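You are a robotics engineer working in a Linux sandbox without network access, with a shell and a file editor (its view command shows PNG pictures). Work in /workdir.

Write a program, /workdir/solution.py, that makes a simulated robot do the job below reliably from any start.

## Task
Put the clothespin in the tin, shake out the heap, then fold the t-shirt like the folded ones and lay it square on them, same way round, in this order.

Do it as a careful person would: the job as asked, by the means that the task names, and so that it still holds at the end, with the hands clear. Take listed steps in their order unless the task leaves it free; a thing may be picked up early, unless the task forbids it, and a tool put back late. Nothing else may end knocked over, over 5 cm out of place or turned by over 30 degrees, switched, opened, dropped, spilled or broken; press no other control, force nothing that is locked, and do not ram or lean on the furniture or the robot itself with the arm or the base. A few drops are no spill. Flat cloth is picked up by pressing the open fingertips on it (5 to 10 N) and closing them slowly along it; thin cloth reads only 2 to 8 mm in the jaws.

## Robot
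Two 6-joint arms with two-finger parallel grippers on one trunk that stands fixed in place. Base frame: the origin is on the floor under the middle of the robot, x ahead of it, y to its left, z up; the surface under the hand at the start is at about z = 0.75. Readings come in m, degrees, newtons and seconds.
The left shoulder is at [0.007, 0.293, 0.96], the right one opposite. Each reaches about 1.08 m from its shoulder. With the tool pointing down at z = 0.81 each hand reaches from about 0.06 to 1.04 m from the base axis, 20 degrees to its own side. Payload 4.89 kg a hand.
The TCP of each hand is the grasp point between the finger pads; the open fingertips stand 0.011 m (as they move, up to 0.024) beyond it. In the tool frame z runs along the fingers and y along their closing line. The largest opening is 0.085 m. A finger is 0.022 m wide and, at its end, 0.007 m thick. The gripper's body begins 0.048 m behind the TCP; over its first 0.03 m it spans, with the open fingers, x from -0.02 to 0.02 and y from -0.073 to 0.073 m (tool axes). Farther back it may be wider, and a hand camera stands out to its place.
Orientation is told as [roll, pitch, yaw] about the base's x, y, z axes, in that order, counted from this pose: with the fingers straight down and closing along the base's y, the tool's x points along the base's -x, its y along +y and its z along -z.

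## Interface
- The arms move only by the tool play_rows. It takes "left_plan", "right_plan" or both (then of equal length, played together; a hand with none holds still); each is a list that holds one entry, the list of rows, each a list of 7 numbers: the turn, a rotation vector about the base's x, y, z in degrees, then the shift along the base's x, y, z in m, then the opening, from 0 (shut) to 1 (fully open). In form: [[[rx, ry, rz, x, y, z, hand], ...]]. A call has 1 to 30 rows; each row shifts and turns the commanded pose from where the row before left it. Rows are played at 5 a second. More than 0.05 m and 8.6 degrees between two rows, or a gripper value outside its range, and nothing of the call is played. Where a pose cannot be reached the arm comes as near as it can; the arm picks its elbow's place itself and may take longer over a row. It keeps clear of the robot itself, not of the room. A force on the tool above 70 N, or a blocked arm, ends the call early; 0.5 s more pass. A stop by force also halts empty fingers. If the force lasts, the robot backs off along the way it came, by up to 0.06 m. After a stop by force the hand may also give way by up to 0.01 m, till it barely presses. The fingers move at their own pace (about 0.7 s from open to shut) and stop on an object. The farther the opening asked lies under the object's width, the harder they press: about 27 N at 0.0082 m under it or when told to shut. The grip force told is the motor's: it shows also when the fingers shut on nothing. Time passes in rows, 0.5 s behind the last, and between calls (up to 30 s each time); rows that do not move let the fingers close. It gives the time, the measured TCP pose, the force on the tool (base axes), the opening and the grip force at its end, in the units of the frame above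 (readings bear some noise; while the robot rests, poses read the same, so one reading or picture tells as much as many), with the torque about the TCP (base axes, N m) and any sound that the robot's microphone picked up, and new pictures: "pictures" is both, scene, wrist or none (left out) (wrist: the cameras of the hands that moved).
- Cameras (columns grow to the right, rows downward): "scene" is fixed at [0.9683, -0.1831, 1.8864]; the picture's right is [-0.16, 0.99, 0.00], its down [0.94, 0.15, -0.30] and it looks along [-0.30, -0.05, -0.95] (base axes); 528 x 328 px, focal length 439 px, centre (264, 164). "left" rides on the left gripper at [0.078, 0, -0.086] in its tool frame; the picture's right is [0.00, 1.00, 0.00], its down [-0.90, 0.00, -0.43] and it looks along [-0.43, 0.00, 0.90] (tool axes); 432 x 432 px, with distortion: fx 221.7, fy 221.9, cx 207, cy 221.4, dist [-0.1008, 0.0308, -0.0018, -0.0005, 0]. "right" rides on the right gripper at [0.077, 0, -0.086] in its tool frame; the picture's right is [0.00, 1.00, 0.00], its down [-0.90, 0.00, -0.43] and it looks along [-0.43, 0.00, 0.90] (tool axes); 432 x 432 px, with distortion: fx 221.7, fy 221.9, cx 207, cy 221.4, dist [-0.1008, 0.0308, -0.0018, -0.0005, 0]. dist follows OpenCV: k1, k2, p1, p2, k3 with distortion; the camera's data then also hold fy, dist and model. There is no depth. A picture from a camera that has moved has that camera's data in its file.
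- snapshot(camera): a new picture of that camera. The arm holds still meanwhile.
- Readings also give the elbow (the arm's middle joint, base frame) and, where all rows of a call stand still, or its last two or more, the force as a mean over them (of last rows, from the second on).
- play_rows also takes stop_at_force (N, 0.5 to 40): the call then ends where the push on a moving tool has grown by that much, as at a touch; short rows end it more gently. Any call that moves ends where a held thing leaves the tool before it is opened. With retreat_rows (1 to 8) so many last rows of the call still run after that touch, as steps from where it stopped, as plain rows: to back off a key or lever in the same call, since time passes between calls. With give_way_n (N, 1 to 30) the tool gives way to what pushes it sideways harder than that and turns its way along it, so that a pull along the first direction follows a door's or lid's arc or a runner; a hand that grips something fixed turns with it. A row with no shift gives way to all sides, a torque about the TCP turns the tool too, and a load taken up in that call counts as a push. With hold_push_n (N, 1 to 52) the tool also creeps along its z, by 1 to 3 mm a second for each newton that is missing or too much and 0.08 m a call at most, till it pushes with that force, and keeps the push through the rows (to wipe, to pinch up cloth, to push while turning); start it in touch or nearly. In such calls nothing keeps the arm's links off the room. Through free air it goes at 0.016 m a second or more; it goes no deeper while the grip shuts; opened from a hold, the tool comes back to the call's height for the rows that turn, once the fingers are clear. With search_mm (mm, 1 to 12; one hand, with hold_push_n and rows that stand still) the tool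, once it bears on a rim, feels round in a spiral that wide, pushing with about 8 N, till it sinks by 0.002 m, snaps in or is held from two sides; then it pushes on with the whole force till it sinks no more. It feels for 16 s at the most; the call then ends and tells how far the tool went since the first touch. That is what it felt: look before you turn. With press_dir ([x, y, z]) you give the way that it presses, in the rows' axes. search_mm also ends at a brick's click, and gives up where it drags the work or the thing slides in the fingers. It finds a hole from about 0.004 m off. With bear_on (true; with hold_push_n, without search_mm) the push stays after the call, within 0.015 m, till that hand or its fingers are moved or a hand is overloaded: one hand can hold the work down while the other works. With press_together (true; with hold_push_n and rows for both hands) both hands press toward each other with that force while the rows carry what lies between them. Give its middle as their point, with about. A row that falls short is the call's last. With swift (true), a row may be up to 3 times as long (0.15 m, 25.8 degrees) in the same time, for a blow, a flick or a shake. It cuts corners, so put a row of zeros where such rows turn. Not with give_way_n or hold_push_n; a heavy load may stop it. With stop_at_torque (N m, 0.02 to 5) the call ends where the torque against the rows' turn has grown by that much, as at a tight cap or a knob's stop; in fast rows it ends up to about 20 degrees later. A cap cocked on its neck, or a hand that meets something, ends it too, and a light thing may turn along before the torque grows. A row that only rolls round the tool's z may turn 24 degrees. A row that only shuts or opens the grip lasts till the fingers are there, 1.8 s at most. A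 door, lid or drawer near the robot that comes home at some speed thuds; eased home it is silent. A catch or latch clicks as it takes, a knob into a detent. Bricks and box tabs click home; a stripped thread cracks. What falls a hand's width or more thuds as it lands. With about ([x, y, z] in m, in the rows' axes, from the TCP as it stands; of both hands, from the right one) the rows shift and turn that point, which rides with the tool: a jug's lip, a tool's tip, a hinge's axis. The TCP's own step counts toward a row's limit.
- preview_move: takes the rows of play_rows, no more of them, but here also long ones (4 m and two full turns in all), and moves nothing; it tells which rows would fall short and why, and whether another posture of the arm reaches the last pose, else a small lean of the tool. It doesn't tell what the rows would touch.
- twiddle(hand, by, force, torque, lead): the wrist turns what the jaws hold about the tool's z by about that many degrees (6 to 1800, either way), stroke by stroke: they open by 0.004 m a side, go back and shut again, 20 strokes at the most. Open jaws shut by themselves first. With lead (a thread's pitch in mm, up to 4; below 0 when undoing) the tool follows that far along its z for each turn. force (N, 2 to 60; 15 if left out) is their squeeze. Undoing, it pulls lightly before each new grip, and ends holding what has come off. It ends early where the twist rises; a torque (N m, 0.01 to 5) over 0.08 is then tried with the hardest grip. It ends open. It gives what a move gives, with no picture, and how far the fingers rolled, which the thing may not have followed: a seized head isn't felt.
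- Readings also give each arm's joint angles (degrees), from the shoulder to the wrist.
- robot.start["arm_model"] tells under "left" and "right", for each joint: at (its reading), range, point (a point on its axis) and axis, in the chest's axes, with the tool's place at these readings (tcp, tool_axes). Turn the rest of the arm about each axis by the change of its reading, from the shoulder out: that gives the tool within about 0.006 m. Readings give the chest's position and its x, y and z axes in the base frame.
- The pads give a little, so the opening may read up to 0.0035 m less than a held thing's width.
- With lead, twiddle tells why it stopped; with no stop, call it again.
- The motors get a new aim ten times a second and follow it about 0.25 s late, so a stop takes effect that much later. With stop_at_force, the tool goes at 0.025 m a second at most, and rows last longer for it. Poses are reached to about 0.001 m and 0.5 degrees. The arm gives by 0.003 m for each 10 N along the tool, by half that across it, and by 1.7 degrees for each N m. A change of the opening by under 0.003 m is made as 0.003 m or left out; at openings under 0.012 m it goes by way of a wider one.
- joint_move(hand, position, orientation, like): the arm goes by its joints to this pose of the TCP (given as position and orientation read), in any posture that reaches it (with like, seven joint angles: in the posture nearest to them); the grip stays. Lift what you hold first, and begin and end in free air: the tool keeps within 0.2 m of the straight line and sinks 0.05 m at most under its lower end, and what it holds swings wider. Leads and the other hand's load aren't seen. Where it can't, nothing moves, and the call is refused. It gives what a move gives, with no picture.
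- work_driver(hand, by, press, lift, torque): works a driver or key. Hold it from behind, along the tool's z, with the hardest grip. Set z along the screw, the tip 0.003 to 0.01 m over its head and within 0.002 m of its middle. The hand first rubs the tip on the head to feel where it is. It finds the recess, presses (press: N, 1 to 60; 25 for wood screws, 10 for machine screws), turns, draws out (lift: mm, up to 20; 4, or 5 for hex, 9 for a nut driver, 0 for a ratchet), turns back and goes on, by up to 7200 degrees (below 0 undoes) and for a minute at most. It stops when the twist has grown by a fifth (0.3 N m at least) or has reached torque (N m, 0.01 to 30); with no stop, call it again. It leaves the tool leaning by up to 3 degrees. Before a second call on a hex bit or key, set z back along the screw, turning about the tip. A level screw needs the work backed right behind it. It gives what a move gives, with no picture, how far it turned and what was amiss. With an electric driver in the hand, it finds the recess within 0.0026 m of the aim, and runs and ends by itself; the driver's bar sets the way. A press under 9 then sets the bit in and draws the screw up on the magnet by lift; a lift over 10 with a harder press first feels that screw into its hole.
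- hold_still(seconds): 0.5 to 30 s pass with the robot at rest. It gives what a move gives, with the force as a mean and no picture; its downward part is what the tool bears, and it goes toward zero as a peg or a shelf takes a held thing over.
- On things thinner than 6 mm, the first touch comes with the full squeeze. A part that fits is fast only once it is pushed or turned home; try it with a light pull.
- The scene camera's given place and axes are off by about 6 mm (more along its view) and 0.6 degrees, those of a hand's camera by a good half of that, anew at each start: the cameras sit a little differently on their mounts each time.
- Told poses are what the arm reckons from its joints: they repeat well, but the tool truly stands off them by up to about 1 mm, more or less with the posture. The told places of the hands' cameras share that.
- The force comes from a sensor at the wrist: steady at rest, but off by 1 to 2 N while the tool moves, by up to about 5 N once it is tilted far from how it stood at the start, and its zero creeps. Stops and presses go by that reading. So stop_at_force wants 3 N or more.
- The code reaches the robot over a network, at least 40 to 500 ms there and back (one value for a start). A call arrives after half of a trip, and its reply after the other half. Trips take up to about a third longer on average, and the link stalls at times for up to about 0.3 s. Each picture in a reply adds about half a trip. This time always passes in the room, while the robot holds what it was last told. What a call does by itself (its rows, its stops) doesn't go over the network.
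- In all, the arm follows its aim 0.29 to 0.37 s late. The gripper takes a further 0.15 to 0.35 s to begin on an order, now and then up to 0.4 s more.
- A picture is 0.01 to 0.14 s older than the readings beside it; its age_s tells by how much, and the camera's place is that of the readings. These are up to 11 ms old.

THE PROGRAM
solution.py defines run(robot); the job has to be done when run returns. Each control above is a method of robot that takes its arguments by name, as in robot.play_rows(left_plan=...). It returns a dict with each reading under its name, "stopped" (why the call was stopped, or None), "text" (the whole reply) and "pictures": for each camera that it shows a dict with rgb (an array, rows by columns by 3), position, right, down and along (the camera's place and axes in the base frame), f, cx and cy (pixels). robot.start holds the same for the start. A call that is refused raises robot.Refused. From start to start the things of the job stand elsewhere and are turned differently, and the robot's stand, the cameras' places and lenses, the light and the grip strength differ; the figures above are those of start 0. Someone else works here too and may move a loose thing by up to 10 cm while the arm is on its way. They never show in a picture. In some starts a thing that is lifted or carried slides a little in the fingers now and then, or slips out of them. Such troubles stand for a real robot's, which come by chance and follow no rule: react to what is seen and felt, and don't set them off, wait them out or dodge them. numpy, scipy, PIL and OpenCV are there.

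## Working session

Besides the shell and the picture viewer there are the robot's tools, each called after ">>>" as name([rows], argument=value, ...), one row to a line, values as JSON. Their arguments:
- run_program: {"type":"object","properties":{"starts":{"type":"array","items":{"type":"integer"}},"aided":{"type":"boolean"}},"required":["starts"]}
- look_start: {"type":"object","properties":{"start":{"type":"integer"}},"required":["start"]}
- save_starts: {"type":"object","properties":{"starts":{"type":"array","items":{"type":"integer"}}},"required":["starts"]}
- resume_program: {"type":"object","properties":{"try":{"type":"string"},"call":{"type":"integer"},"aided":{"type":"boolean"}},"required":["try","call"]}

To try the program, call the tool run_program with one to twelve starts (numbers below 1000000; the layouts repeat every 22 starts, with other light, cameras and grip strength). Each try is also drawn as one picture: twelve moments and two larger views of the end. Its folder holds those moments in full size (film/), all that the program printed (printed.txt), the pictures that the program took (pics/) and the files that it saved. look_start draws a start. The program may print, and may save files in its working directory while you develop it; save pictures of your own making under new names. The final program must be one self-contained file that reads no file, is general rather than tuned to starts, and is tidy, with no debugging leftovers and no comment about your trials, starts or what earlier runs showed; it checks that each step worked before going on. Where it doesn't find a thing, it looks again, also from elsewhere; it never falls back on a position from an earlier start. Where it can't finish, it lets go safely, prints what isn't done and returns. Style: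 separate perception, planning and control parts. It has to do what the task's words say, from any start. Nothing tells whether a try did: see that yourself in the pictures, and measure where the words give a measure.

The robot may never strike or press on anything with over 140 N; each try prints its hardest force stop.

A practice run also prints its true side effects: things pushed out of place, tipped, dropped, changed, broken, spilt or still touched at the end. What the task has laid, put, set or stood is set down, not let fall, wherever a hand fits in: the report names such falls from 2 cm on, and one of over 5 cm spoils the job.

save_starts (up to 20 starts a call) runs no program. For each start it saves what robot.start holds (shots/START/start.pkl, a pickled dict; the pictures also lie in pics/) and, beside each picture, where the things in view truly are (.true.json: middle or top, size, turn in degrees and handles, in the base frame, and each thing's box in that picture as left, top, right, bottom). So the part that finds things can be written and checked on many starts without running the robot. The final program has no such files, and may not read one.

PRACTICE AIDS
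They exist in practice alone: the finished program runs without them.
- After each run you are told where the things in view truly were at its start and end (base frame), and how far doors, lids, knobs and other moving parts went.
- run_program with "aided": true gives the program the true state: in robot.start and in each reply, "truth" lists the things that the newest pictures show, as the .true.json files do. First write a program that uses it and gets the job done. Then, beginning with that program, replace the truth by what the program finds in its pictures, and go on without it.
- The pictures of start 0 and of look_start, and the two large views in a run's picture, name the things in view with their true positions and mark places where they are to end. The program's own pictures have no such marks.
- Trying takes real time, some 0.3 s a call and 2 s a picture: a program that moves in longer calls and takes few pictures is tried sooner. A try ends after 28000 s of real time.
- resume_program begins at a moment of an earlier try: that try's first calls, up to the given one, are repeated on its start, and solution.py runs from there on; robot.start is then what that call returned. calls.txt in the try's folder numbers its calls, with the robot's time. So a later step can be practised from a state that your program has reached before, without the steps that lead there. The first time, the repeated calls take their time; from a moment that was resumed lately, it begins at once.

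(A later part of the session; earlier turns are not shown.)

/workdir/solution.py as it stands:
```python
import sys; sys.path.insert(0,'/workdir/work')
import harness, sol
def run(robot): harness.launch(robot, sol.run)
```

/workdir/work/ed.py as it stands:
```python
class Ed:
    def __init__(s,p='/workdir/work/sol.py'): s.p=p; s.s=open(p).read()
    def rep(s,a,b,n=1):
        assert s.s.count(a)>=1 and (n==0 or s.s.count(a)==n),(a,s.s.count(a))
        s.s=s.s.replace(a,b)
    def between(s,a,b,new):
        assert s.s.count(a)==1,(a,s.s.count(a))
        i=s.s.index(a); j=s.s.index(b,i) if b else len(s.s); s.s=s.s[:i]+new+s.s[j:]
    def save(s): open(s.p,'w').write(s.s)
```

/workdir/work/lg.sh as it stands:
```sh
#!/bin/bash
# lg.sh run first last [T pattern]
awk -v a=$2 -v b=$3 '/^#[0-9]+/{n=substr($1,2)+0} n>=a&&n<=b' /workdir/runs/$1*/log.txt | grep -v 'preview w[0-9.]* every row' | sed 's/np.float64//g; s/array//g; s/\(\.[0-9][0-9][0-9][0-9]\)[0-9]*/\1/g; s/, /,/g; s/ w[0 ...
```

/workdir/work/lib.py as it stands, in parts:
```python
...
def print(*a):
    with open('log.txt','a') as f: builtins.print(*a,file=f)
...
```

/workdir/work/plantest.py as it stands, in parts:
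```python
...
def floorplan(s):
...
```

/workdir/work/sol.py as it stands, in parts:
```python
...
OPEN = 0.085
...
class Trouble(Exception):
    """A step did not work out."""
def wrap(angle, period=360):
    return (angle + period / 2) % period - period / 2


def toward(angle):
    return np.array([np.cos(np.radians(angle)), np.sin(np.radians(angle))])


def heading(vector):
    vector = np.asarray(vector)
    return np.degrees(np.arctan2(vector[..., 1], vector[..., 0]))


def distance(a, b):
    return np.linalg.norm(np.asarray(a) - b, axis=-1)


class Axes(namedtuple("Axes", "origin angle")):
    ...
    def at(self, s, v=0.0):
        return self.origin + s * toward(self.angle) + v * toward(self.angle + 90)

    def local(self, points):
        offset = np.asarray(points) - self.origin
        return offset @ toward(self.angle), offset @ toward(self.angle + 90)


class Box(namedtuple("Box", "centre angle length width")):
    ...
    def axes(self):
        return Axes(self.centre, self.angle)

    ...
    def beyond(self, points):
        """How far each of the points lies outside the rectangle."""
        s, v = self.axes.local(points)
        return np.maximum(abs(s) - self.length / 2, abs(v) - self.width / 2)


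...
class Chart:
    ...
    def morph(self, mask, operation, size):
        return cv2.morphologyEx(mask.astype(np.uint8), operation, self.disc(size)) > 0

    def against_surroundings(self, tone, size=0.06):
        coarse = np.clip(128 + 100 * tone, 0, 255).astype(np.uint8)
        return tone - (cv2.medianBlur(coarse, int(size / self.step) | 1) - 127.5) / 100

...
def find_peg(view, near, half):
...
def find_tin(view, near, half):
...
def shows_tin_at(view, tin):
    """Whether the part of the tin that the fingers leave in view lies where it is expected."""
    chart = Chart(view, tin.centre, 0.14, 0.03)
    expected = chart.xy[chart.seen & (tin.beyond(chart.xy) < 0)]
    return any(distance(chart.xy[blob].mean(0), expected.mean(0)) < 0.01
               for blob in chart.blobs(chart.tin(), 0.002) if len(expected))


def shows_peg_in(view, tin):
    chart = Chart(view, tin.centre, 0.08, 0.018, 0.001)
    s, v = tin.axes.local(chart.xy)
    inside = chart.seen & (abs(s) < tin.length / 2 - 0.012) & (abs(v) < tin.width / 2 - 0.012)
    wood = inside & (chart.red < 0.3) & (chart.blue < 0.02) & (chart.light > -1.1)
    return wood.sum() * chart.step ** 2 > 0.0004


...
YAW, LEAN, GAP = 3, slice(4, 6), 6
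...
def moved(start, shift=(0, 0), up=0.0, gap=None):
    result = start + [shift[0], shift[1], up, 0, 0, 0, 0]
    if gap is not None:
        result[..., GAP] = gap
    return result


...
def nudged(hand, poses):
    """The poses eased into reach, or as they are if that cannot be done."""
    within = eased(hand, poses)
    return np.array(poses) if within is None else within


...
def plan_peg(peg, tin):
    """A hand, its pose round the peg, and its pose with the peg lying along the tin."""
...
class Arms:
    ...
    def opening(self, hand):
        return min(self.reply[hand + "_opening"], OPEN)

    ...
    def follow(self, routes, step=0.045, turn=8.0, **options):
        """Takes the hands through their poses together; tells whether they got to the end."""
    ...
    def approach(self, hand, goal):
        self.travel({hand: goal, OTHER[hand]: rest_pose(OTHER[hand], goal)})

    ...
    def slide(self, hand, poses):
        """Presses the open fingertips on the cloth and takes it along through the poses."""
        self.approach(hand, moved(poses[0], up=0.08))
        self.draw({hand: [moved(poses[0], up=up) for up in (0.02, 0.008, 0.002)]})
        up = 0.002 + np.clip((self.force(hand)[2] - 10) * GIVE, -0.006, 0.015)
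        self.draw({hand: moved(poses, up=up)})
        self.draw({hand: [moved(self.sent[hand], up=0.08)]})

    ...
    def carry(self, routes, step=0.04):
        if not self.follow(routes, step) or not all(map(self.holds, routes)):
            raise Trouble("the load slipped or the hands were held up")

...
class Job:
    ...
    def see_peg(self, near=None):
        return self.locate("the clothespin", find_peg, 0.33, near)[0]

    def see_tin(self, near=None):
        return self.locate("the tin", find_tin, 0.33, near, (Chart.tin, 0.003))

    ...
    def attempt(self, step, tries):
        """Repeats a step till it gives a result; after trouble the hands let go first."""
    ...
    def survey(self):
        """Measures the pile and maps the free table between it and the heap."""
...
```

View /workdir/work/o.png

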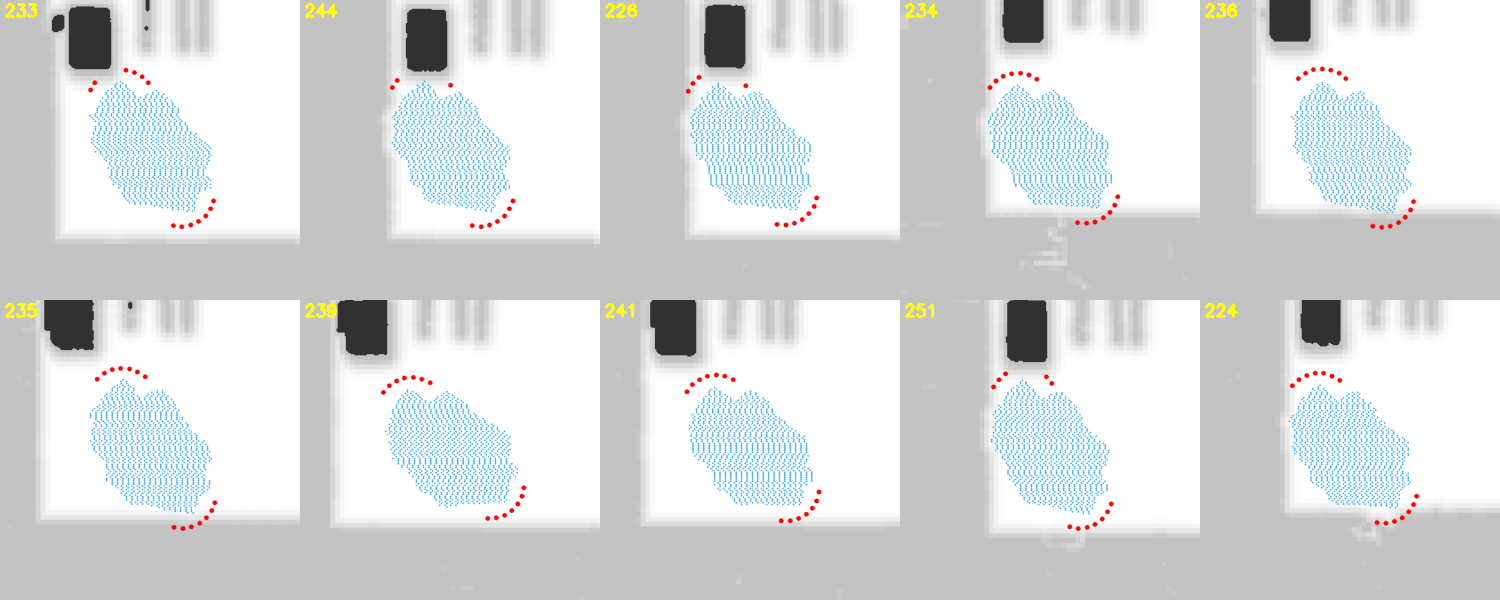

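```bash
cd /workdir/work; python3 - <<'E'
from ed import Ed
e=Ed()
e.rep('''    room = np.array([distance(floorplan.things, point + 0.058 * toward(outward + turn)).min(initial=0.022)
                     for turn in turns])
''','''    fingers = [point + (depth + 0.022) * toward(outward + turn) for turn in turns]
    room = np.array([distance(floorplan.things, spot).min(initial=0.025) for spot in fingers])
''')
e.rep('''        ring = (self.morph(blob, cv2.MORPH_DILATE, 0.05) & self.seen
''','''        ring = (self.morph(blob, cv2.MORPH_DILATE, 0.05) & self.seen & ~self.tin()
''')
e.rep('''    warm = chart.seen & (chart.against_surroundings(chart.red - chart.blue) > 0.085)
''','''    warm = (chart.seen & (chart.against_surroundings(chart.red - chart.blue) > 0.085)
            & ~chart.morph(chart.tin(), cv2.MORPH_DILATE, 0.008))
''')
e.between('    def put_peg_in_tin(self):','    def survey(self):','''    def pick_peg(self, tin):
        """Grips the clothespin; gives the hand, its pose there and its pose in the tin."""
        arms, peg = self.arms, self.see_peg()
        for _ in range(5):
            hand, take, put = plan_peg(peg, tin)
            if tin.beyond([peg.axes.at(0, v) for v in (-0.03, 0.03)]).min() < 0.014:
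                away = toward(heading(peg.centre - tin.centre))
                arms.slide(hand, np.array([moved(take, s * away, 0.013, 0) for s in (0, 0.05)]))
                peg = self.see_peg(peg.centre)
                continue
            arms.approach(hand, moved(take, up=0.09, gap=OPEN))
            expected, peg = peg, find_peg(arms.view(hand), peg.centre, 0.2)
            if peg is None:
                peg = self.see_peg(expected.centre)
            elif distance(peg.centre, expected.centre) < 0.015:
                take[:2] = peg.centre
                arms.follow({hand: [moved(take, up=0.025)]})
                arms.follow({hand: [take]}, stop_at_force=8)
                arms.follow({hand: [moved(arms.sent[hand], gap=0)]})
                if not 0.01 < arms.opening(hand) < 0.025:
                    raise Trouble("the fingers missed the clothespin")
                return hand, take, put
        raise Trouble("the clothespin does not stay in its place")

    def put_peg_in_tin(self):
        """Carries the clothespin just over the tin's rim, so that it could not fall far."""
        arms = self.arms
        tin, view = self.see_tin()
        if shows_peg_in(view, tin):
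            return True
        hand, take, put = self.pick_peg(tin)
        lifted = moved(take, up=0.052, gap=0)
        arms.carry({hand: [lifted, moved(put, up=0.046)]})
        if not shows_tin_at(arms.view(hand), tin):
            arms.carry({hand: nudged(hand, [moved(put, up=0.25)])})
            tin = find_tin(arms.view(hand), tin.centre, 0.25)
            if tin is None:
                arms.carry({hand: [lifted]})
                raise Trouble("the tin is no longer where it was")
            put[:2] = tin.centre
            put[YAW] += wrap(tin.angle - put[YAW], 180)
            arms.carry({hand: [moved(put, up=0.046)]})
        arms.follow({hand: [moved(put, up=-0.002)]}, stop_at_force=5)
        arms.follow({hand: [moved(arms.sent[hand], gap=0.032)]})
        arms.follow({hand: [moved(put, up=0.08, gap=0.032)]})
        tin, view = self.see_tin(tin.centre)
        return shows_peg_in(view, tin)

''')
e.rep('''                arms.follow({hand: [moved(arms.sent[hand], gap=0)]})
                if not 0.01''','''                arms.follow({hand: [moved(take, gap=0)]})
                if not 0.01''')
e.save()
E
cat exp.py wrap_exp.py; sed -n '/def let_go/,/^$/p' sol.py
```

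```text
import sol, numpy as np, os, json, fcntl, cv2
from sol import *
def take():
    with open('/workdir/work/queue.txt','r+') as f:
        fcntl.flock(f,fcntl.LOCK_EX); L=f.read().strip().split('\n'); f.seek(0); f.truncate(); f.write('\n'.join(L[1:])+'\n')
    return L[0]
shots=[]
def keep(im): shots.append(cv2.resize(im[:,:,::-1],(432,432))); cv2.imwrite('shots.png',np.hstack(shots))
def snap(arms,cam): keep(arms.robot.snapshot(camera=cam)['pictures'][cam]['rgb'])
def watch(arms,target,z,frm,hand='left'):
    opts=[]
    for a in range(-60,61,10):
      for lean in(80,70,60,50):
        for d in(0.25,0.3,0.2,0.36):
          for yo in(0,180,90,-90):
            way=toward(frm+a); xy=target+d*way
            p=pose(xy,z-TABLE+d/np.tan(np.radians(lean)),unwound(hand,xy,frm+a+yo),-way*lean,OPEN)
            opts.append((abs(a)/30+(80-lean)/20+abs(d-0.25)*10+abs(yo)/200,p))
    for c,p in sorted(opts,key=lambda o:o[0]):
        if not Postures(hand,p[None]).fits[0]: continue
        r=plan_leg(arms.sent,{hand:p})
        if r: arms.follow(thinned(arms.sent,r),0.12,22); return
def j141(job):
    job.pile=Box(np.array([0.502,-0.068]),6,0.212,0.175); job.pile_top=0.040; job.shirt_at=np.array([0.542,0.273])
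    return Box(np.array([0.542,0.273]),190.7,0.218,0.195)
def st(job,packet,**k):
    for n,v in k.items(): setattr(sol,n,v)
    job.stack(packet,Axes(packet.centre,packet.angle).at(-0.09))
    for v in job.views[-3:]: keep(v.picture['rgb'])
def run(robot):
    line=take(); sol.print('variant',line); job=Job(robot); arms=job.arms
    eval(line)
def st2(job,packet,pile,**k):
    for n,v in k.items(): setattr(sol,n,v)
    job.move_cloth(plan_stacking(packet,pile,job.pile_top),0.03)
    job.shirt_at=pile.centre; job.see_packet(pile.angle,job.pile_top); keep(job.views[-1].picture['rgb'])
def k141(job):
    j141(job); return Box(np.array([0.641,0.29]),9.04,0.221,0.191), Box(np.array([0.501,-0.068]),5.94,0.214,0.177)
def press_slide(job,hand,a,b,top,yaw,force=10,step=0.045):
    arms=job.arms
    poses=np.array([pose(a,top,yaw,gap=0.08),pose(b,top,yaw,gap=0.08)])
    arms.travel({hand: moved(poses[0], up=0.08),OTHER[hand]: rest_pose(OTHER[hand], poses[0])})
    arms.follow({hand: [moved(poses[0], up=up) for up in (0.02, 0.008, 0.002)]})
    up = 0.002 + np.clip((arms.force(hand)[2] - force) * GIVE, -0.012, 0.015)
    arms.follow({hand: moved(poses, up=up)},step)
    arms.follow({hand: [moved(arms.sent[hand], up=0.08)]})
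def push(job,hand,box,way,dist,step=0.03,half=None):
    arms=job.arms; w=toward(way); half=half or box.width/2+0.007
    yaw=unwound(hand,box.centre,way+180)      # camera behind
    if abs(wrap(yaw))>120: yaw=unwound(hand,box.centre,way)
    a=pose(box.centre-(half+0.011+0.02)*w,0.008,yaw,10*w,gap=OPEN); b=moved(a,(dist+0.02)*w)
    a,b=nudged(hand,[a,b])
    arms.travel({hand: moved(a, up=0.1),OTHER[hand]: rest_pose(OTHER[hand], a)})
    arms.follow({hand:[moved(a,up=0.03),a]}); arms.follow({hand:[b]},step); arms.follow({hand:[moved(b,-0.02*w),moved(b,-0.02*w,0.1)]})
def pilemove(job,mode):
    pile=job.see_pile(); sol.print('pile',pile); keep(job.views[-1].picture['rgb'])
    for sg in (1,-1):
        if mode=='press': press_slide(job,'right',pile.centre,pile.centre+sg*np.array([0.0,0.25]),0.042,0)
        else: push(job,'right',pile,pile.angle+sg*90,0.25)
        pile=job.see_pile(pile.centre+sg*np.array([0,0.25])); sol.print('pile',pile); keep(job.views[-1].picture['rgb'])
def base(job,pile,at,top=0.041):
    job.pile=Box(np.array(pile[:2]),pile[2],0.229,0.191); job.pile_top=top; job.shirt_at=np.array(at)
def cross(job,angle,arc=0.75,step=0.035,shape=1.0,lean=30,cap=1):
    def fr(grip,crease,landing):
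        radius, along = crease.local(grip.point)
        shares = np.linspace(0, 1, 7)[1:]
        poses = [pose(crease.at(radius * np.cos(np.pi * t), along),
                  0.004 + (landing - 0.004) * t + min(cap,arc * radius * np.sin(np.pi * t**shape)),
                  grip.heading, lean * t * toward(crease.angle), 0) for t in shares]
        return Route(np.array(poses), 1 - 2 * shares)
    sol.fold_route=fr
    points,_=job.see_shirt(level=0.008); strip=fit_box(points,angle); sol.print('strip',strip)
    moves=job.arms.first_in_reach(plan_cross_fold(points,strip,0.233))
    job.arms.pinch(moves)
    job.arms.draw({h:m.carry for h,m in moves.items()},step)
    job.arms.draw({h:m.leave for h,m in moves.items()})
    job.shirt_at=strip.axes.at(-0.12); job.see_packet()
import sys; sys.path.insert(0,'/workdir/work')
import harness, exp
def run(robot): harness.launch(robot, exp.run)
    def let_go(self):
        """Sets down whatever the hands hold and lifts them clear."""
        full = list(filter(self.holds, SIDE))
        if full:
            self.follow({hand: [moved(self.sent[hand], up=TABLE + 0.015 - self.sent[hand][2])]
                         for hand in full}, stop_at_force=6)
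        self.follow({hand: [moved(self.sent[hand], up=0.003, gap=0.04)] * 2
                     + [raised(self.sent[hand], 0.04)] for hand in SIDE})
```

```bash
cd /workdir/work; cat >> exp.py <<'E'
def pegonly(job): sol.print('result',job.attempt(job.put_peg_in_tin,6))
def beside(job,gap,ang=0):
    arms=job.arms; tin,_=job.see_tin(); hand,take,put=job.pick_peg(tin)
    side=np.sign(tin.axes.local(take[:2])[1]); w=side*toward(tin.angle+90)
    put=moved(put,w*(tin.width/2+0.04),-0.006); put[YAW]+=ang
    arms.carry({hand:[moved(take,up=0.052,gap=0),moved(put,up=0.052),put]})
    arms.follow({hand:[moved(put,gap=0.03),moved(put,up=0.04,gap=0.03)]})
    arms.slide(hand,np.array([moved(put,-s*w,0.013,0) for s in (0,0.04-0.0085-gap)]))
    pegonly(job)
def shifted(job,d):
    orig=job.see_tin; n=[0]
    def st(near=None):
        t,v=orig(near); n[0]+=1
        return (t._replace(centre=t.centre+d) if n[0]==1 else t),v
    job.see_tin=st; pegonly(job)
E
cat > queue.txt <<'E'
beside(job,0.001)
beside(job,0.008)
beside(job,0.012,20)
shifted(job,np.array([0.05,0.04]))
shifted(job,np.array([-0.02,0.0]))
pegonly(job)
pegonly(job)
pegonly(job)
E
cp wrap_exp.py ../solution.py
```

```text
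(no output)
```

>>> run_program(starts=[233,235,244,251,187,230,224,225], aided=true)

```text
start 233: the program ran to its end; ended at 25 s after 20 calls; force stops 0; side effects: none; picture: runs/050_start233/film.png
truly, at the start (base frame, m): clothespin middle [0.629, -0.221, 0.758], turned -104.0 degrees; peg tin top [0.815, -0.473, 0.754], turned -81.0 degrees; blue t-shirt middle [0.592, 0.205, 0.782], its own corners (two of the hem, then the upper outer ends) [[0.595, 0.126, 0.751], [0.588, 0.198, 0.751], [0.691, 0.252, 0.751], [0.514, 0.152, 0.751]], the middle of its top edge [0.616, 0.288, 0.755], 21% lying open; sponge middle [0.77, 0.3, 0.766]; folded t-shirt middle [0.601, -0.563, 0.781], turned -83.0 degrees; pencil middle [0.85, 0.21, 0.754], turned -2.0 degrees; folded t-shirt middle [0.603, -0.567, 0.76], turned -86.0 degrees; rose stem middle [0.88, 0.12, 0.752], turned 0.0 degrees; rose stem middle [0.88, 0.155, 0.752], turned 2.0 degrees
truly, at the end (base frame, m): clothespin middle [0.81, -0.464, 0.762], turned -81.0 degrees; peg tin top [0.815, -0.473, 0.754], turned -81.0 degrees; blue t-shirt middle [0.592, 0.205, 0.782], its own corners (two of the hem, then the upper outer ends) [[0.595, 0.126, 0.751], [0.588, 0.198, 0.751], [0.691, 0.252, 0.751], [0.514, 0.152, 0.751]], the middle of its top edge [0.616, 0.288, 0.755], 21% lying open; tin middle [0.815, -0.473, 0.767], turned -81.0 degrees; wide three-petal cone middle [0.982, -0.454, 0.768], its own corners [[0.947, -0.42, 0.766], [0.954, -0.493, 0.759], [0.973, -0.493, 0.78], [1.007, -0.448, 0.753]], 49% lying open; narrow three-petal cone middle [0.979, -0.536, 0.777], its own corners [[0.953, -0.507, 0.752], [0.967, -0.574, 0.752], [1.004, -0.564, 0.752],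 [1.009, -0.509, 0.751]], 67% lying open; wide two-petal cone middle [1.046, -0.586, 0.761], its own corners [[1.016, -0.579, 0.773], [1.036, -0.613, 0.751], [1.047, -0.62, 0.765], [1.064, -0.571, 0.754]], 47% lying open; flattened three-petal cone middle [1.059, -0.364, 0.762], its own corners [[1.051, -0.343, 0.751], [1.024, -0.392, 0.75], [1.11, -0.408, 0.755], [1.055, -0.342, 0.753]], 62% lying open; folded t-shirt middle [0.601, -0.563, 0.781], turned -83.0 degrees; narrow two-petal cone middle [1.122, -0.619, 0.757], its own corners [[1.097, -0.624, 0.765], [1.096, -0.625, 0.759], [1.121, -0.645, 0.761], [1.135, -0.605, 0.753]], 100% lying open; folded t-shirt middle [0.603, -0.567, 0.76], turned -86.0 degrees; sponge middle [0.77, 0.3, 0.766]; paper bud middle [1.07, -0.719, 0.754], its own corners [[1.054, -0.708, 0.755], [1.052, -0.722, 0.755], [1.085, -0.725, 0.752], [1.086, -0.721, 0.752]], 100% lying open; paper calyx middle [1.11, -0.19, 0.766], its own corners [[1.088, -0.169, 0.75], [1.084, -0.204, 0.75], [1.115, -0.22, 0.75], [1.123, -0.163, 0.75]], 100% lying open; small paper leaf middle [1.231, -0.41, 0.752], its own corners [[1.221, -0.38, 0.751], [1.217, -0.418, 0.762], [1.238, -0.441, 0.75], [1.248, -0.403, 0.75]], 100% lying open

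start 235: the program ran to its end; ended at 27 s after 20 calls; force stops 0; side effects: none; picture: runs/050_start235/film.png
truly, at the start (base frame, m): clothespin middle [0.627, -0.093, 0.758], turned 98.0 degrees; peg tin top [0.814, -0.408, 0.754], turned -85.0 degrees; blue t-shirt middle [0.558, 0.277, 0.782], its own corners (two of the hem, then the upper outer ends) [[0.56, 0.198, 0.751], [0.554, 0.27, 0.751], [0.658, 0.324, 0.751], [0.479, 0.225, 0.751]], the middle of its top edge [0.583, 0.36, 0.755], 21% lying open; folded t-shirt middle [0.601, -0.344, 0.781], turned -82.0 degrees; folded t-shirt middle [0.603, -0.348, 0.76], turned -84.0 degrees; sponge middle [0.77, 0.4, 0.766]
truly, at the end (base frame, m): clothespin middle [0.812, -0.404, 0.762], turned 95.0 degrees; peg tin top [0.814, -0.408, 0.754], turned -85.0 degrees; blue t-shirt middle [0.558, 0.277, 0.782], its own corners (two of the hem, then the upper outer ends) [[0.56, 0.198, 0.751], [0.554, 0.27, 0.751], [0.658, 0.324, 0.751], [0.479, 0.225, 0.751]], the middle of its top edge [0.583, 0.36, 0.755], 21% lying open; tin middle [0.814, -0.408, 0.767], turned -85.0 degrees; narrow three-petal cone middle [0.979, -0.436, 0.777], its own corners [[0.953, -0.407, 0.752], [0.967, -0.474, 0.752], [1.004, -0.464, 0.752], [1.009, -0.409, 0.751]], 67% lying open; wide three-petal cone middle [0.982, -0.354, 0.768], its own corners [[0.947, -0.32, 0.766], [0.954, -0.393, 0.759], [0.973, -0.393, 0.78], [1.008, -0.348, 0.753]], 49% lying open; wide two-petal cone middle [1.046, -0.486, 0.761], its own corners [[1.016, -0.479, 0.773], [1.036, -0.513, 0.751], [1.047, -0.52, 0.765], [1.064, -0.471, 0.754]], 47% lying open; flattened three-petal cone middle [1.059, -0.264, 0.762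], its own corners [[1.051, -0.243, 0.751], [1.024, -0.292, 0.75], [1.11, -0.308, 0.755], [1.055, -0.242, 0.753]], 62% lying open; one-petal cone middle [1.09, -0.551, 0.756], its own corners [[1.074, -0.539, 0.763], [1.072, -0.561, 0.761], [1.107, -0.553, 0.752], [1.107, -0.549, 0.752]], 84% lying open; folded t-shirt middle [0.601, -0.344, 0.781], turned -82.0 degrees; narrow two-petal cone middle [1.122, -0.519, 0.757], its own corners [[1.097, -0.524, 0.765], [1.096, -0.525, 0.759], [1.121, -0.545, 0.761], [1.135, -0.505, 0.753]], 100% lying open; folded t-shirt middle [0.603, -0.348, 0.76], turned -84.0 degrees; sponge middle [0.77, 0.4, 0.766]; small paper leaf middle [1.231, -0.31, 0.752], its own corners [[1.221, -0.28, 0.751], [1.217, -0.318, 0.762], [1.238, -0.341, 0.75], [1.248, -0.303, 0.75]], 100% lying open; pencil middle [0.85, 0.31, 0.754], turned -2.0 degrees; paper calyx middle [1.11, -0.09, 0.766], its own corners [[1.088, -0.069, 0.75], [1.084, -0.104, 0.75], [1.115, -0.12, 0.75], [1.123, -0.063, 0.75]], 100% lying open

start 244: the program ran to its end; ended at 115 s after 120 calls; force stops 0; side effects: tee pile was pushed out of place; picture: runs/050_start244/film.png
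truly, at the start (base frame, m): clothespin middle [0.665, -0.111, 0.758], turned -148.0 degrees; peg tin top [0.868, -0.422, 0.754], turned -77.0 degrees; blue t-shirt middle [0.642, 0.311, 0.782], its own corners (two of the hem, then the upper outer ends) [[0.645, 0.232, 0.751], [0.638, 0.304, 0.751], [0.741, 0.358, 0.751], [0.564, 0.258, 0.751]], the middle of its top edge [0.666, 0.394, 0.755], 20% lying open; folded t-shirt middle [0.653, -0.455, 0.781], turned -87.0 degrees; folded t-shirt middle [0.655, -0.461, 0.76], turned -89.0 degrees; sponge middle [0.82, 0.35, 0.766]
truly, at the end (base frame, m): clothespin middle [0.866, -0.425, 0.762], turned -77.0 degrees; peg tin top [0.868, -0.422, 0.754], turned -77.0 degrees; blue t-shirt middle [0.642, 0.311, 0.782], its own corners (two of the hem, then the upper outer ends) [[0.645, 0.232, 0.751], [0.638, 0.304, 0.751], [0.741, 0.358, 0.751], [0.564, 0.258, 0.751]], the middle of its top edge [0.666, 0.394, 0.755], 20% lying open; tin middle [0.868, -0.422, 0.767], turned -77.0 degrees; wide three-petal cone middle [1.032, -0.404, 0.768], its own corners [[0.997, -0.37, 0.766], [1.004, -0.443, 0.759], [1.023, -0.443, 0.78], [1.058, -0.398, 0.753]], 49% lying open; narrow three-petal cone middle [1.029, -0.486, 0.777], its own corners [[1.003, -0.457, 0.752], [1.017, -0.524, 0.752], [1.054, -0.514, 0.752], [1.059, -0.459, 0.751]], 67% lying open; wide two-petal cone middle [1.096, -0.536, 0.761], its own corners [[1.066, -0.529, 0.773], [1.086, -0.563, 0.751], [1.097, -0.57, 0.765], [1.114, -0.521, 0.754]], 47% lying open; flattened three-petal cone middle [1.109, -0.314, 0.762], its own corners [[1.101, -0.293, 0.751], [1.074, -0.342, 0.75], [1.16, -0.358, 0.755], [1.105, -0.292, 0.753]], 62% lying open;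 folded t-shirt middle [0.6, -0.46, 0.781], turned -85.0 degrees; narrow two-petal cone middle [1.172, -0.569, 0.757], its own corners [[1.147, -0.574, 0.765], [1.146, -0.575, 0.759], [1.171, -0.595, 0.761], [1.185, -0.555, 0.753]], 100% lying open; folded t-shirt middle [0.601, -0.466, 0.76], turned -85.0 degrees; paper bud middle [1.12, -0.669, 0.754], its own corners [[1.104, -0.658, 0.755], [1.102, -0.672, 0.755], [1.135, -0.675, 0.752], [1.136, -0.671, 0.752]], 100% lying open; sponge middle [0.82, 0.35, 0.766]; paper calyx middle [1.16, -0.14, 0.766], its own corners [[1.138, -0.119, 0.75], [1.134, -0.154, 0.75], [1.165, -0.17, 0.75], [1.173, -0.113, 0.75]], 100% lying open

start 251: the program ran to its end; ended at 4 s after 3 calls; force stops 0; side effects: none; picture: runs/050_start251/film.png
truly, at the start (base frame, m): clothespin middle [0.488, 0.305, 0.758], turned 102.0 degrees; peg tin top [0.711, 0.053, 0.754], turned -91.0 degrees; blue t-shirt middle [0.479, 0.763, 0.782], its own corners (two of the hem, then the upper outer ends) [[0.478, 0.683, 0.751], [0.475, 0.756, 0.751], [0.581, 0.805, 0.751], [0.399, 0.713, 0.751]], the middle of its top edge [0.507, 0.845, 0.755], 20% lying open; folded t-shirt middle [0.506, -0.065, 0.781], turned -85.0 degrees; folded t-shirt middle [0.508, -0.071, 0.76], turned -87.0 degrees; tin middle [0.711, 0.053, 0.767], turned -91.0 degrees
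truly, at the end (base frame, m): clothespin middle [0.488, 0.305, 0.758], turned 102.0 degrees; peg tin top [0.711, 0.053, 0.754], turned -91.0 degrees; blue t-shirt middle [0.479, 0.763, 0.782], its own corners (two of the hem, then the upper outer ends) [[0.478, 0.683, 0.751], [0.475, 0.756, 0.751], [0.581, 0.805, 0.751], [0.399, 0.713, 0.751]], the middle of its top edge [0.507, 0.845, 0.755], 20% lying open; tin middle [0.711, 0.053, 0.767], turned -91.0 degrees; wide three-petal cone middle [0.882, 0.046, 0.768], its own corners [[0.847, 0.08, 0.766], [0.855, 0.007, 0.759], [0.873, 0.007, 0.78], [0.908, 0.052, 0.753]], 49% lying open; narrow three-petal cone middle [0.879, -0.036, 0.777], its own corners [[0.853, -0.007, 0.752], [0.867, -0.074, 0.752], [0.904, -0.064, 0.752], [0.91, -0.009, 0.751]], 67% lying open; flattened three-petal cone middle [0.959, 0.136, 0.762], its own corners [[0.951, 0.157, 0.751], [0.924, 0.108, 0.75], [1.01, 0.092, 0.755], [0.955, 0.158, 0.753]], 62% lying open; wide two-petal cone middle [0.946, -0.086, 0.761], its own corners [[0.916, -0.079, 0.773], [0.936, -0.113, 0.751], [0.947, -0.12, 0.765], [0.964, -0.071, 0.754]], 47% lying open; folded t-shirt middle [0.506, -0.065, 0.781], turned -85.0 degrees; folded t-shirt middle [0.508, -0.071, 0.76], turned -87.0 degrees; narrow two-petal cone middle [1.022, -0.119, 0.757], its own corners [[0.997, -0.124, 0.765], [0.996, -0.125, 0.759], [1.021, -0.145, 0.761], [1.035, -0.105, 0.753]], 100% lying open; paper bud middle [0.97, -0.219, 0.754], its own corners [[0.954, -0.208, 0.755], [0.952, -0.222, 0.755], [0.985, -0.225, 0.752], [0.986, -0.221, 0.752]], 100% lying open; small paper leaf middle [1.131, 0.09, 0.752], its own corners [[1.121, 0.12, 0.751], [1.117, 0.082, 0.762], [1.138,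 0.059, 0.75], [1.148, 0.097, 0.75]], 100% lying open; glue nozzle middle [0.93, -0.396, 0.919], turned to 120.0 degrees (shut 0.0, open 120.0); large paper leaf middle [1.131, 0.2, 0.752], its own corners [[1.111, 0.206, 0.766], [1.119, 0.167, 0.756], [1.154, 0.191, 0.75], [1.138, 0.242, 0.75]], 100% lying open
truly, parts that move: glue nozzle turns from 0 (shut) to 120 (open) degrees: 120 at the start, 120 to 120 on the way, 120 at the end

start 187: the program ran to its end; ended at 14 s after 13 calls; force stops 0; side effects: none; picture: runs/050_start187/film.png
truly, at the start (base frame, m): clothespin middle [0.766, -0.137, 0.758], turned -111.0 degrees; peg tin top [0.962, -0.431, 0.754], turned -93.0 degrees; blue t-shirt middle [0.713, 0.233, 0.782], its own corners (two of the hem, then the upper outer ends) [[0.738, 0.157, 0.751], [0.711, 0.225, 0.751], [0.796, 0.305, 0.751], [0.653, 0.16, 0.751]], the middle of its top edge [0.714, 0.319, 0.755], 21% lying open
truly, at the end (base frame, m): clothespin middle [0.835, -0.311, 0.758], turned -116.0 degrees; peg tin top [0.962, -0.431, 0.754], turned -93.0 degrees; blue t-shirt middle [0.713, 0.233, 0.782], its own corners (two of the hem, then the upper outer ends) [[0.738, 0.157, 0.751], [0.711, 0.225, 0.751], [0.796, 0.305, 0.751], [0.653, 0.16, 0.751]], the middle of its top edge [0.714, 0.319, 0.755], 21% lying open; tin middle [0.962, -0.431, 0.767], turned -93.0 degrees; folded t-shirt middle [0.748, -0.482, 0.781], turned -85.0 degrees; folded t-shirt middle [0.75, -0.488, 0.76], turned -88.0 degrees; wide three-petal cone middle [1.132, -0.403, 0.768], its own corners [[1.097, -0.37, 0.766], [1.105, -0.443, 0.759], [1.123, -0.443, 0.78], [1.158, -0.397, 0.753]], 49% lying open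; narrow three-petal cone middle [1.129, -0.486, 0.777], its own corners [[1.103, -0.457, 0.752], [1.117, -0.524, 0.752], [1.154, -0.514, 0.752], [1.16, -0.459, 0.751]], 67% lying open; wide two-petal cone middle [1.196, -0.536, 0.761], its own corners [[1.166, -0.528, 0.773], [1.186, -0.563, 0.751], [1.197, -0.57, 0.765], [1.214, -0.521, 0.754]], 47% lying open; flattened three-petal cone middle [1.209, -0.314, 0.762], its own corners [[1.201, -0.292, 0.751], [1.174, -0.342, 0.75], [1.26, -0.358, 0.755], [1.205, -0.292, 0.753]], 62% lying open; one-petal cone middle [1.241, -0.6, 0.756], its own corners [[1.224, -0.589, 0.763], [1.223, -0.611, 0.761], [1.257, -0.603, 0.752], [1.257, -0.599, 0.752]], 84% lying open; narrow two-petal cone middle [1.272, -0.568, 0.757], its own corners [[1.247, -0.574, 0.765], [1.246, -0.575, 0.759], [1.271, -0.595, 0.761], [1.285, -0.555, 0.753]], 100% lying open

start 230: the program ran to its end; ended at 49 s after 42 calls; force stops 0; side effects: none; picture: runs/050_start230/film.png
truly, at the start (base frame, m): clothespin middle [0.725, -0.177, 0.758], turned 77.0 degrees; peg tin top [0.908, -0.502, 0.754], turned -90.0 degrees; blue t-shirt middle [0.669, 0.162, 0.782], its own corners (two of the hem, then the upper outer ends) [[0.691, 0.085, 0.751], [0.667, 0.154, 0.751], [0.755, 0.231, 0.751], [0.606, 0.092, 0.751]], the middle of its top edge [0.674, 0.248, 0.755], 21% lying open; sponge middle [0.87, 0.3, 0.766]
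truly, at the end (base frame, m): clothespin middle [0.904, -0.507, 0.762], turned 90.0 degrees; peg tin top [0.91, -0.502, 0.754], turned -90.0 degrees; blue t-shirt middle [0.669, 0.162, 0.782], its own corners (two of the hem, then the upper outer ends) [[0.691, 0.085, 0.751], [0.667, 0.154, 0.751], [0.755, 0.231, 0.751], [0.606, 0.092, 0.751]], the middle of its top edge [0.674, 0.248, 0.755], 21% lying open; tin middle [0.91, -0.502, 0.767], turned -90.0 degrees; narrow three-petal cone middle [1.079, -0.536, 0.777], its own corners [[1.053, -0.507, 0.752], [1.067, -0.574, 0.752], [1.104, -0.564, 0.752], [1.109, -0.509, 0.751]], 67% lying open; wide three-petal cone middle [1.082, -0.454, 0.768], its own corners [[1.047, -0.42, 0.766], [1.054, -0.493, 0.759], [1.073, -0.493, 0.78], [1.107, -0.448, 0.753]], 49% lying open; wide two-petal cone middle [1.146, -0.586, 0.761], its own corners [[1.116, -0.579, 0.773], [1.136, -0.613, 0.751], [1.147, -0.62, 0.765], [1.164, -0.571, 0.754]], 47% lying open; folded t-shirt middle [0.676, -0.546, 0.781], turned -83.0 degrees; flattened three-petal cone middle [1.159, -0.364, 0.762], its own corners [[1.151, -0.343, 0.751], [1.124, -0.392, 0.75], [1.21, -0.408, 0.755], [1.155, -0.342, 0.753]], 62% lying open; folded t-shirt middle [0.659, -0.547, 0.76], turned -87.0 degrees; one-petal cone middle [1.19, -0.651, 0.756], its own corners [[1.174, -0.639, 0.763], [1.172, -0.661, 0.761], [1.207, -0.653, 0.752], [1.207, -0.649, 0.752]], 84% lying open; narrow two-petal cone middle [1.222, -0.619, 0.757], its own corners [[1.197, -0.624, 0.765], [1.196, -0.625, 0.759], [1.221, -0.645, 0.761], [1.235, -0.605, 0.753]], 100% lying open

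start 224: the program ran to its end; ended at 29 s after 20 calls; force stops 0; side effects: none; picture: runs/050_start224/film.png
truly, at the start (base frame, m): clothespin middle [0.363, 0.117, 0.758], turned 118.0 degrees; peg tin top [0.554, -0.137, 0.754], turned -88.0 degrees; blue t-shirt middle [0.297, 0.602, 0.782], its own corners (two of the hem, then the upper outer ends) [[0.306, 0.524, 0.751], [0.293, 0.595, 0.751], [0.392, 0.657, 0.751], [0.223, 0.543, 0.751]], the middle of its top edge [0.315, 0.687, 0.755], 21% lying open; sponge middle [0.52, 0.65, 0.766]; pencil middle [0.6, 0.56, 0.754], turned -2.0 degrees; tin middle [0.554, -0.137, 0.767], turned -88.0 degrees; paper offcut middle [0.651, 0.633, 0.75], its own corners [[0.631, 0.64, 0.75], [0.647, 0.603, 0.75], [0.65, 0.602, 0.75], [0.67, 0.658, 0.75]], 100% lying open; rose stem middle [0.63, 0.505, 0.752], turned 2.0 degrees; rose stem middle [0.63, 0.47, 0.752], turned 0.0 degrees; folded t-shirt middle [0.349, -0.218, 0.781], turned -94.0 degrees; folded t-shirt middle [0.347, -0.231, 0.76], turned -97.0 degrees; flattened three-petal cone middle [0.809, -0.014, 0.762], its own corners [[0.801, 0.007, 0.751], [0.774, -0.042, 0.75], [0.86, -0.058, 0.755], [0.805, 0.008, 0.753]], 62% lying open
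truly, at the end (base frame, m): clothespin middle [0.554, -0.13, 0.762], turned 90.0 degrees; peg tin top [0.554, -0.137, 0.754], turned -88.0 degrees; blue t-shirt middle [0.297, 0.602, 0.782], its own corners (two of the hem, then the upper outer ends) [[0.306, 0.524, 0.751], [0.293, 0.595, 0.751], [0.392, 0.657, 0.751], [0.223, 0.543, 0.751]], the middle of its top edge [0.315, 0.687, 0.755], 21% lying open; tin middle [0.554, -0.137, 0.767], turned -88.0 degrees; wide three-petal cone middle [0.732, -0.104, 0.768], its own corners [[0.697, -0.07, 0.766], [0.705, -0.143, 0.759], [0.723, -0.143, 0.78], [0.758, -0.098, 0.753]], 49% lying open; narrow three-petal cone middle [0.729, -0.186, 0.777], its own corners [[0.703, -0.157, 0.752], [0.717, -0.224, 0.752], [0.754, -0.214, 0.752], [0.76, -0.159, 0.751]], 67% lying open; wide two-petal cone middle [0.796, -0.236, 0.761], its own corners [[0.766, -0.228, 0.773], [0.786, -0.263, 0.751], [0.797, -0.27, 0.765], [0.814, -0.221, 0.754]], 47% lying open; flattened three-petal cone middle [0.809, -0.014, 0.762], its own corners [[0.801, 0.007, 0.751], [0.774, -0.042, 0.75], [0.86, -0.058, 0.755], [0.805, 0.008, 0.753]], 62% lying open; rose stem middle [0.63, 0.47, 0.752], turned 0.0 degrees; rose stem middle [0.63, 0.505, 0.752], turned 2.0 degrees; pencil middle [0.6, 0.56, 0.754], turned -2.0 degrees; folded t-shirt middle [0.349, -0.218, 0.781], turned -94.0 degrees; narrow two-petal cone middle [0.872, -0.269, 0.757], its own corners [[0.847, -0.274, 0.765], [0.846, -0.275, 0.759], [0.871, -0.295, 0.761], [0.885, -0.255, 0.753]], 100% lying open; folded t-shirt middle [0.347, -0.231, 0.76], turned -97.0 degrees; paper square middle [0.72, 0.36, 0.751], its own corners [[0.667, 0.406, 0.75], [0.674, 0.307, 0.751], [0.773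, 0.313, 0.75], [0.766, 0.413, 0.751]], 100% lying open; sponge middle [0.52, 0.65, 0.766]

start 225: the program ran to its end; ended at 4 s after 3 calls; force stops 0; side effects: none; picture: runs/050_start225/film.png
truly, at the start (base frame, m): clothespin middle [0.476, 0.046, 0.758], turned 74.0 degrees; peg tin top [0.71, -0.3, 0.754], turned -90.0 degrees; blue t-shirt middle [0.459, 0.399, 0.782], its own corners (two of the hem, then the upper outer ends) [[0.465, 0.32, 0.751], [0.455, 0.392, 0.751], [0.556, 0.45, 0.751], [0.383, 0.342, 0.751]], the middle of its top edge [0.48, 0.483, 0.755], 21% lying open; sponge middle [0.67, 0.5, 0.766]; pencil middle [0.75, 0.41, 0.754], turned -2.0 degrees; paper offcut middle [0.801, 0.483, 0.75], its own corners [[0.781, 0.49, 0.75], [0.797, 0.453, 0.75], [0.8, 0.452, 0.75], [0.82, 0.508, 0.75]], 100% lying open; rose stem middle [0.78, 0.355, 0.752], turned 2.0 degrees; rose stem middle [0.78, 0.32, 0.752], turned 0.0 degrees
truly, at the end (base frame, m): clothespin middle [0.476, 0.046, 0.758], turned 74.0 degrees; peg tin top [0.71, -0.3, 0.754], turned -90.0 degrees; blue t-shirt middle [0.459, 0.399, 0.782], its own corners (two of the hem, then the upper outer ends) [[0.465, 0.32, 0.751], [0.455, 0.392, 0.751], [0.556, 0.45, 0.751], [0.383, 0.342, 0.751]], the middle of its top edge [0.48, 0.483, 0.755], 21% lying open; narrow three-petal cone middle [0.879, -0.336, 0.777], its own corners [[0.853, -0.307, 0.752], [0.867, -0.374, 0.752], [0.904, -0.364, 0.752], [0.909, -0.309, 0.751]], 67% lying open; tin middle [0.71, -0.3, 0.767], turned -90.0 degrees; wide three-petal cone middle [0.882, -0.254, 0.768], its own corners [[0.847, -0.22, 0.766], [0.854, -0.293, 0.759], [0.873, -0.293, 0.78],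 [0.908, -0.248, 0.753]], 49% lying open; wide two-petal cone middle [0.946, -0.386, 0.761], its own corners [[0.916, -0.379, 0.773], [0.936, -0.413, 0.751], [0.947, -0.42, 0.765], [0.964, -0.371, 0.754]], 47% lying open; flattened three-petal cone middle [0.959, -0.164, 0.762], its own corners [[0.951, -0.143, 0.751], [0.924, -0.192, 0.75], [1.01, -0.208, 0.755], [0.955, -0.142, 0.753]], 62% lying open; one-petal cone middle [0.99, -0.451, 0.756], its own corners [[0.974, -0.439, 0.763], [0.972, -0.461, 0.761], [1.007, -0.453, 0.752], [1.007, -0.449, 0.752]], 84% lying open; folded t-shirt middle [0.513, -0.322, 0.781], turned -88.0 degrees; narrow two-petal cone middle [1.022, -0.419, 0.757], its own corners [[0.997, -0.424, 0.765], [0.996, -0.425, 0.759], [1.021, -0.445, 0.761], [1.035, -0.405, 0.753]], 100% lying open; folded t-shirt middle [0.512, -0.33, 0.76], turned -91.0 degrees; sponge middle [0.67, 0.5, 0.766]; pencil middle [0.75, 0.41, 0.754], turned -2.0 degrees; rose stem middle [0.78, 0.32, 0.752], turned 0.0 degrees; rose stem middle [0.78, 0.355, 0.752], turned 2.0 degrees
```

```bash
cd /workdir; for s in 251 225 187 233; do grep -v "preview\|  T " runs/050_start$s/log.txt | tail -n 12 | sed 's/, /,/g' | cut -c1-190; echo; done; grep "variant\|\*\|STOP" runs/050_start244/log.txt runs/050_start230/log.txt | sed 's/, /,/g' | cut -c15-200; W=150 bash work/lg.sh 050_start244 8 45 'clothespin|folded' | grep -v "look<look"
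```

```text
Sat Dec 26 00:59:13 2026
  * variant shifted(job,np.array([-0.02,0.0]))
#2 3.1 w3 n8 travel<look<look L [0.775,0.048,0.985] [0,7,0] F[-0.3,0.2,-0.3] o0.0853 R [0.519,-0.501,1.061] [0,0,0] F[0.1,0.6,0.7] o0.0853 
#3 snapshot {'camera': 'left'} view<look<look<locate
  * result True
END Sat Dec 26 00:59:19 2026 wall 6

Sat Dec 26 00:59:13 2026
  * variant shifted(job,np.array([0.05,0.04]))
#2 2.9 w3 n6 travel<look<look L [0.52,0.3,1.06] [0,0,0] F[0.2,0.7,0.3] o0.0851 R [0.785,-0.301,0.985] [0,7,0] F[0.1,-0.2,-0.4] o0.0851 
#3 snapshot {'camera': 'right'} view<look<look<locate
  * result True
END Sat Dec 26 00:59:19 2026 wall 6

  File "/workdir/work/exp.py",line 32,in run
    eval(line)
    ~~~~^^^^^^
  File "<string>",line 1,in <module>
  File "/workdir/work/exp.py",line 83,in beside
    arms.carry({hand:[moved(take,up=0.052,gap=0),moved(put,up=0.052),put]})
    ~~~~~~~~~~^^^^^^^^^^^^^^^^^^^^^^^^^^^^^^^^^^^^^^^^^^^^^^^^^^^^^^^^^^^^^
  File "/workdir/work/sol.py",line 1181,in carry
    raise Trouble("the load slipped or the hands were held up")
sol.Trouble: the load slipped or the hands were held up

END Sat Dec 26 00:59:24 2026 wall 23

#10 10.9 w3 n2 pick_peg<put_peg_in_tin R [0.624,-0.222,0.798] [0,0,79] F[1.3,-0.6,-0.2] o0.0505 
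#11 12.7 w2 n1 pick_peg<put_peg_in_tin R [0.624,-0.223,0.774] [0,0,79] F[1.3,0.2,0.1] o0.0505 
#12 14.2 w2 n1 pick_peg<put_peg_in_tin R [0.624,-0.224,0.777] [0,0,80] F[0.7,0.3,-0.5] o0.0167 
#13 17.0 w4 n10 carry<put_peg_in_tin R [0.81,-0.466,0.829] [0,0,99] F[0.6,0.0,0.1] o0.0167 
#14 snapshot {'camera': 'right'} view<put_peg_in_tin<pegonly
#15 19.9 w4 n2 put_peg_in_tin<pegonly R [0.811,-0.466,0.781] [0,0,99] F[0.8,0.4,0.2] o0.0167 
#16 21.3 w1 n1 put_peg_in_tin<pegonly R [0.81,-0.467,0.78] [0,0,99] F[0.9,-0.3,0.0] o0.0319 
#17 22.4 w1 n2 put_peg_in_tin<pegonly R [0.809,-0.466,0.862] [0,0,99] F[-0.1,0.3,-1.0] o0.0319 
#19 24.9 w3 n7 travel<look<look L [0.52,0.3,1.061] [0,0,0] F[-0.2,-0.1,-0.2] o0.0853 R [0.877,-0.465,0.986] [0,7,0] F[0.5,-0.9,0.2] o0.0849 
#20 snapshot {'camera': 'right'} view<look<look<locate
  * result True
END Sat Dec 26 01:00:27 2026 wall 35

244/log.txt:  * variant beside(job,0.012,20)
244/log.txt:  * trouble: the clothespin does not stay in its place
244/log.txt:  * trouble: the clothespin does not stay in its place
244/log.txt:  * result True
230/log.txt:  * variant beside(job,0.008)
230/log.txt:  * result True
#8 8.1 n3 travel<approach<pick_peg L [0.519,0.437,1.061] [0,0,0] F[0.7,0.4,-0.1] o0.0853 R [0.662,-0.112,0.853] [0,0,35] F[-0.1,0.2,0.0] o0.0853 
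#9 snapshot {'camera': 'right'} view<pick_peg<beside<<module>
#10 10.1 n2 pick_peg<beside<<module> R [0.664,-0.115,0.799] [0,0,36] F[0.3,0.0,0.1] o0.0504 
#11 11.9 n1 pick_peg<beside<<module> R [0.664,-0.115,0.773] [0,0,35] F[0.3,-0.2,0.6] o0.0504 
#12 13.5 n1 pick_peg<beside<<module> R [0.664,-0.116,0.776] [0,0,35] F[-0.1,0.0,-0.2] o0.0169 
      T clothespin [0.667,-0.114,0.759] -145.0
#13 17.5 n16 carry<beside<<module> R [0.783,-0.444,0.781] [0,1,124] F[-2.3,1.2,10.3] o0.0172 
      T clothespin [0.782,-0.441,0.767] -56.0
      T folded t-shirt [0.66,-0.451,0.816] -87.0
#14 19.5 n2 beside<<module><run R [0.782,-0.444,0.816] [0,0,124] F[0.4,0.1,-0.4] o0.0304 
      T clothespin [0.782,-0.44,0.758] -58.0
      T folded t-shirt [0.638,-0.454,0.781] -88.0
#16 20.8 n2 travel<approach<slide L [0.521,0.3,1.06] [0,0,0] F[0.7,0.8,-0.9] o0.0853 R [0.783,-0.444,0.871] [0,0,123] F[0.4,0.4,0.1] o0.0000 
#17 22.4 n4 draw<slide<beside R [0.782,-0.443,0.791] [0,0,123] F[0.0,0.0,0.5] o0.0000 
#18 23.6 n2 draw<slide<beside R [0.802,-0.439,0.79] [0,0,124] F[-0.8,2.8,6.4] o0.0000 
      T clothespin [0.787,-0.439,0.76] -58.0
#19 24.7 n2 draw<slide<beside R [0.802,-0.44,0.867] [0,0,124] F[0.2,0.2,-0.3] o0.0000 
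      T clothespin [0.785,-0.44,0.758] -58.0
#30 35.5 n5 travel<approach<slide L [0.52,0.3,1.06] [0,0,0] F[0.1,0.1,0.0] o0.0853 R [0.777,-0.431,0.87] [0,0,-60] F[0.1,0.2,-0.2] o0.0000 
#31 37.1 n4 draw<slide<pick_peg R [0.777,-0.431,0.792] [0,0,-61] F[-0.1,0.2,0.0] o0.0000 
#32 38.4 n3 draw<slide<pick_peg R [0.728,-0.434,0.787] [0,0,-60] F[0.0,0.3,-0.8] o0.0000 
      T clothespin [0.782,-0.44,0.758] -58.0
      T folded t-shirt [0.601,-0.46,0.781] -86.0
#33 39.6 n2 draw<slide<pick_peg R [0.727,-0.434,0.867] [0,0,-60] F[0.0,0.0,-0.6] o0.0000 
      T folded t-shirt [0.6,-0.46,0.781] -85.0
#38 43.9 n5 travel<approach<slide L [0.52,0.3,1.06] [0,0,0] F[0.8,0.0,0.1] o0.0853 R [0.786,-0.444,0.87] [0,0,-56] F[-0.2,-0.2,-0.3] o0.0000 
#39 45.5 n4 draw<slide<pick_peg R [0.786,-0.444,0.792] [0,0,-56] F[0.1,-0.1,0.3] o0.0000 
#40 46.9 n3 draw<slide<pick_peg R [0.737,-0.456,0.788] [0,0,-56] F[0.5,-0.1,-0.7] o0.0000 
      T clothespin [0.778,-0.442,0.758] -58.0
#41 48.1 n2 draw<slide<pick_peg R [0.738,-0.456,0.867] [0,0,-56] F[0.0,-0.2,-0.5] o0.0000 
```

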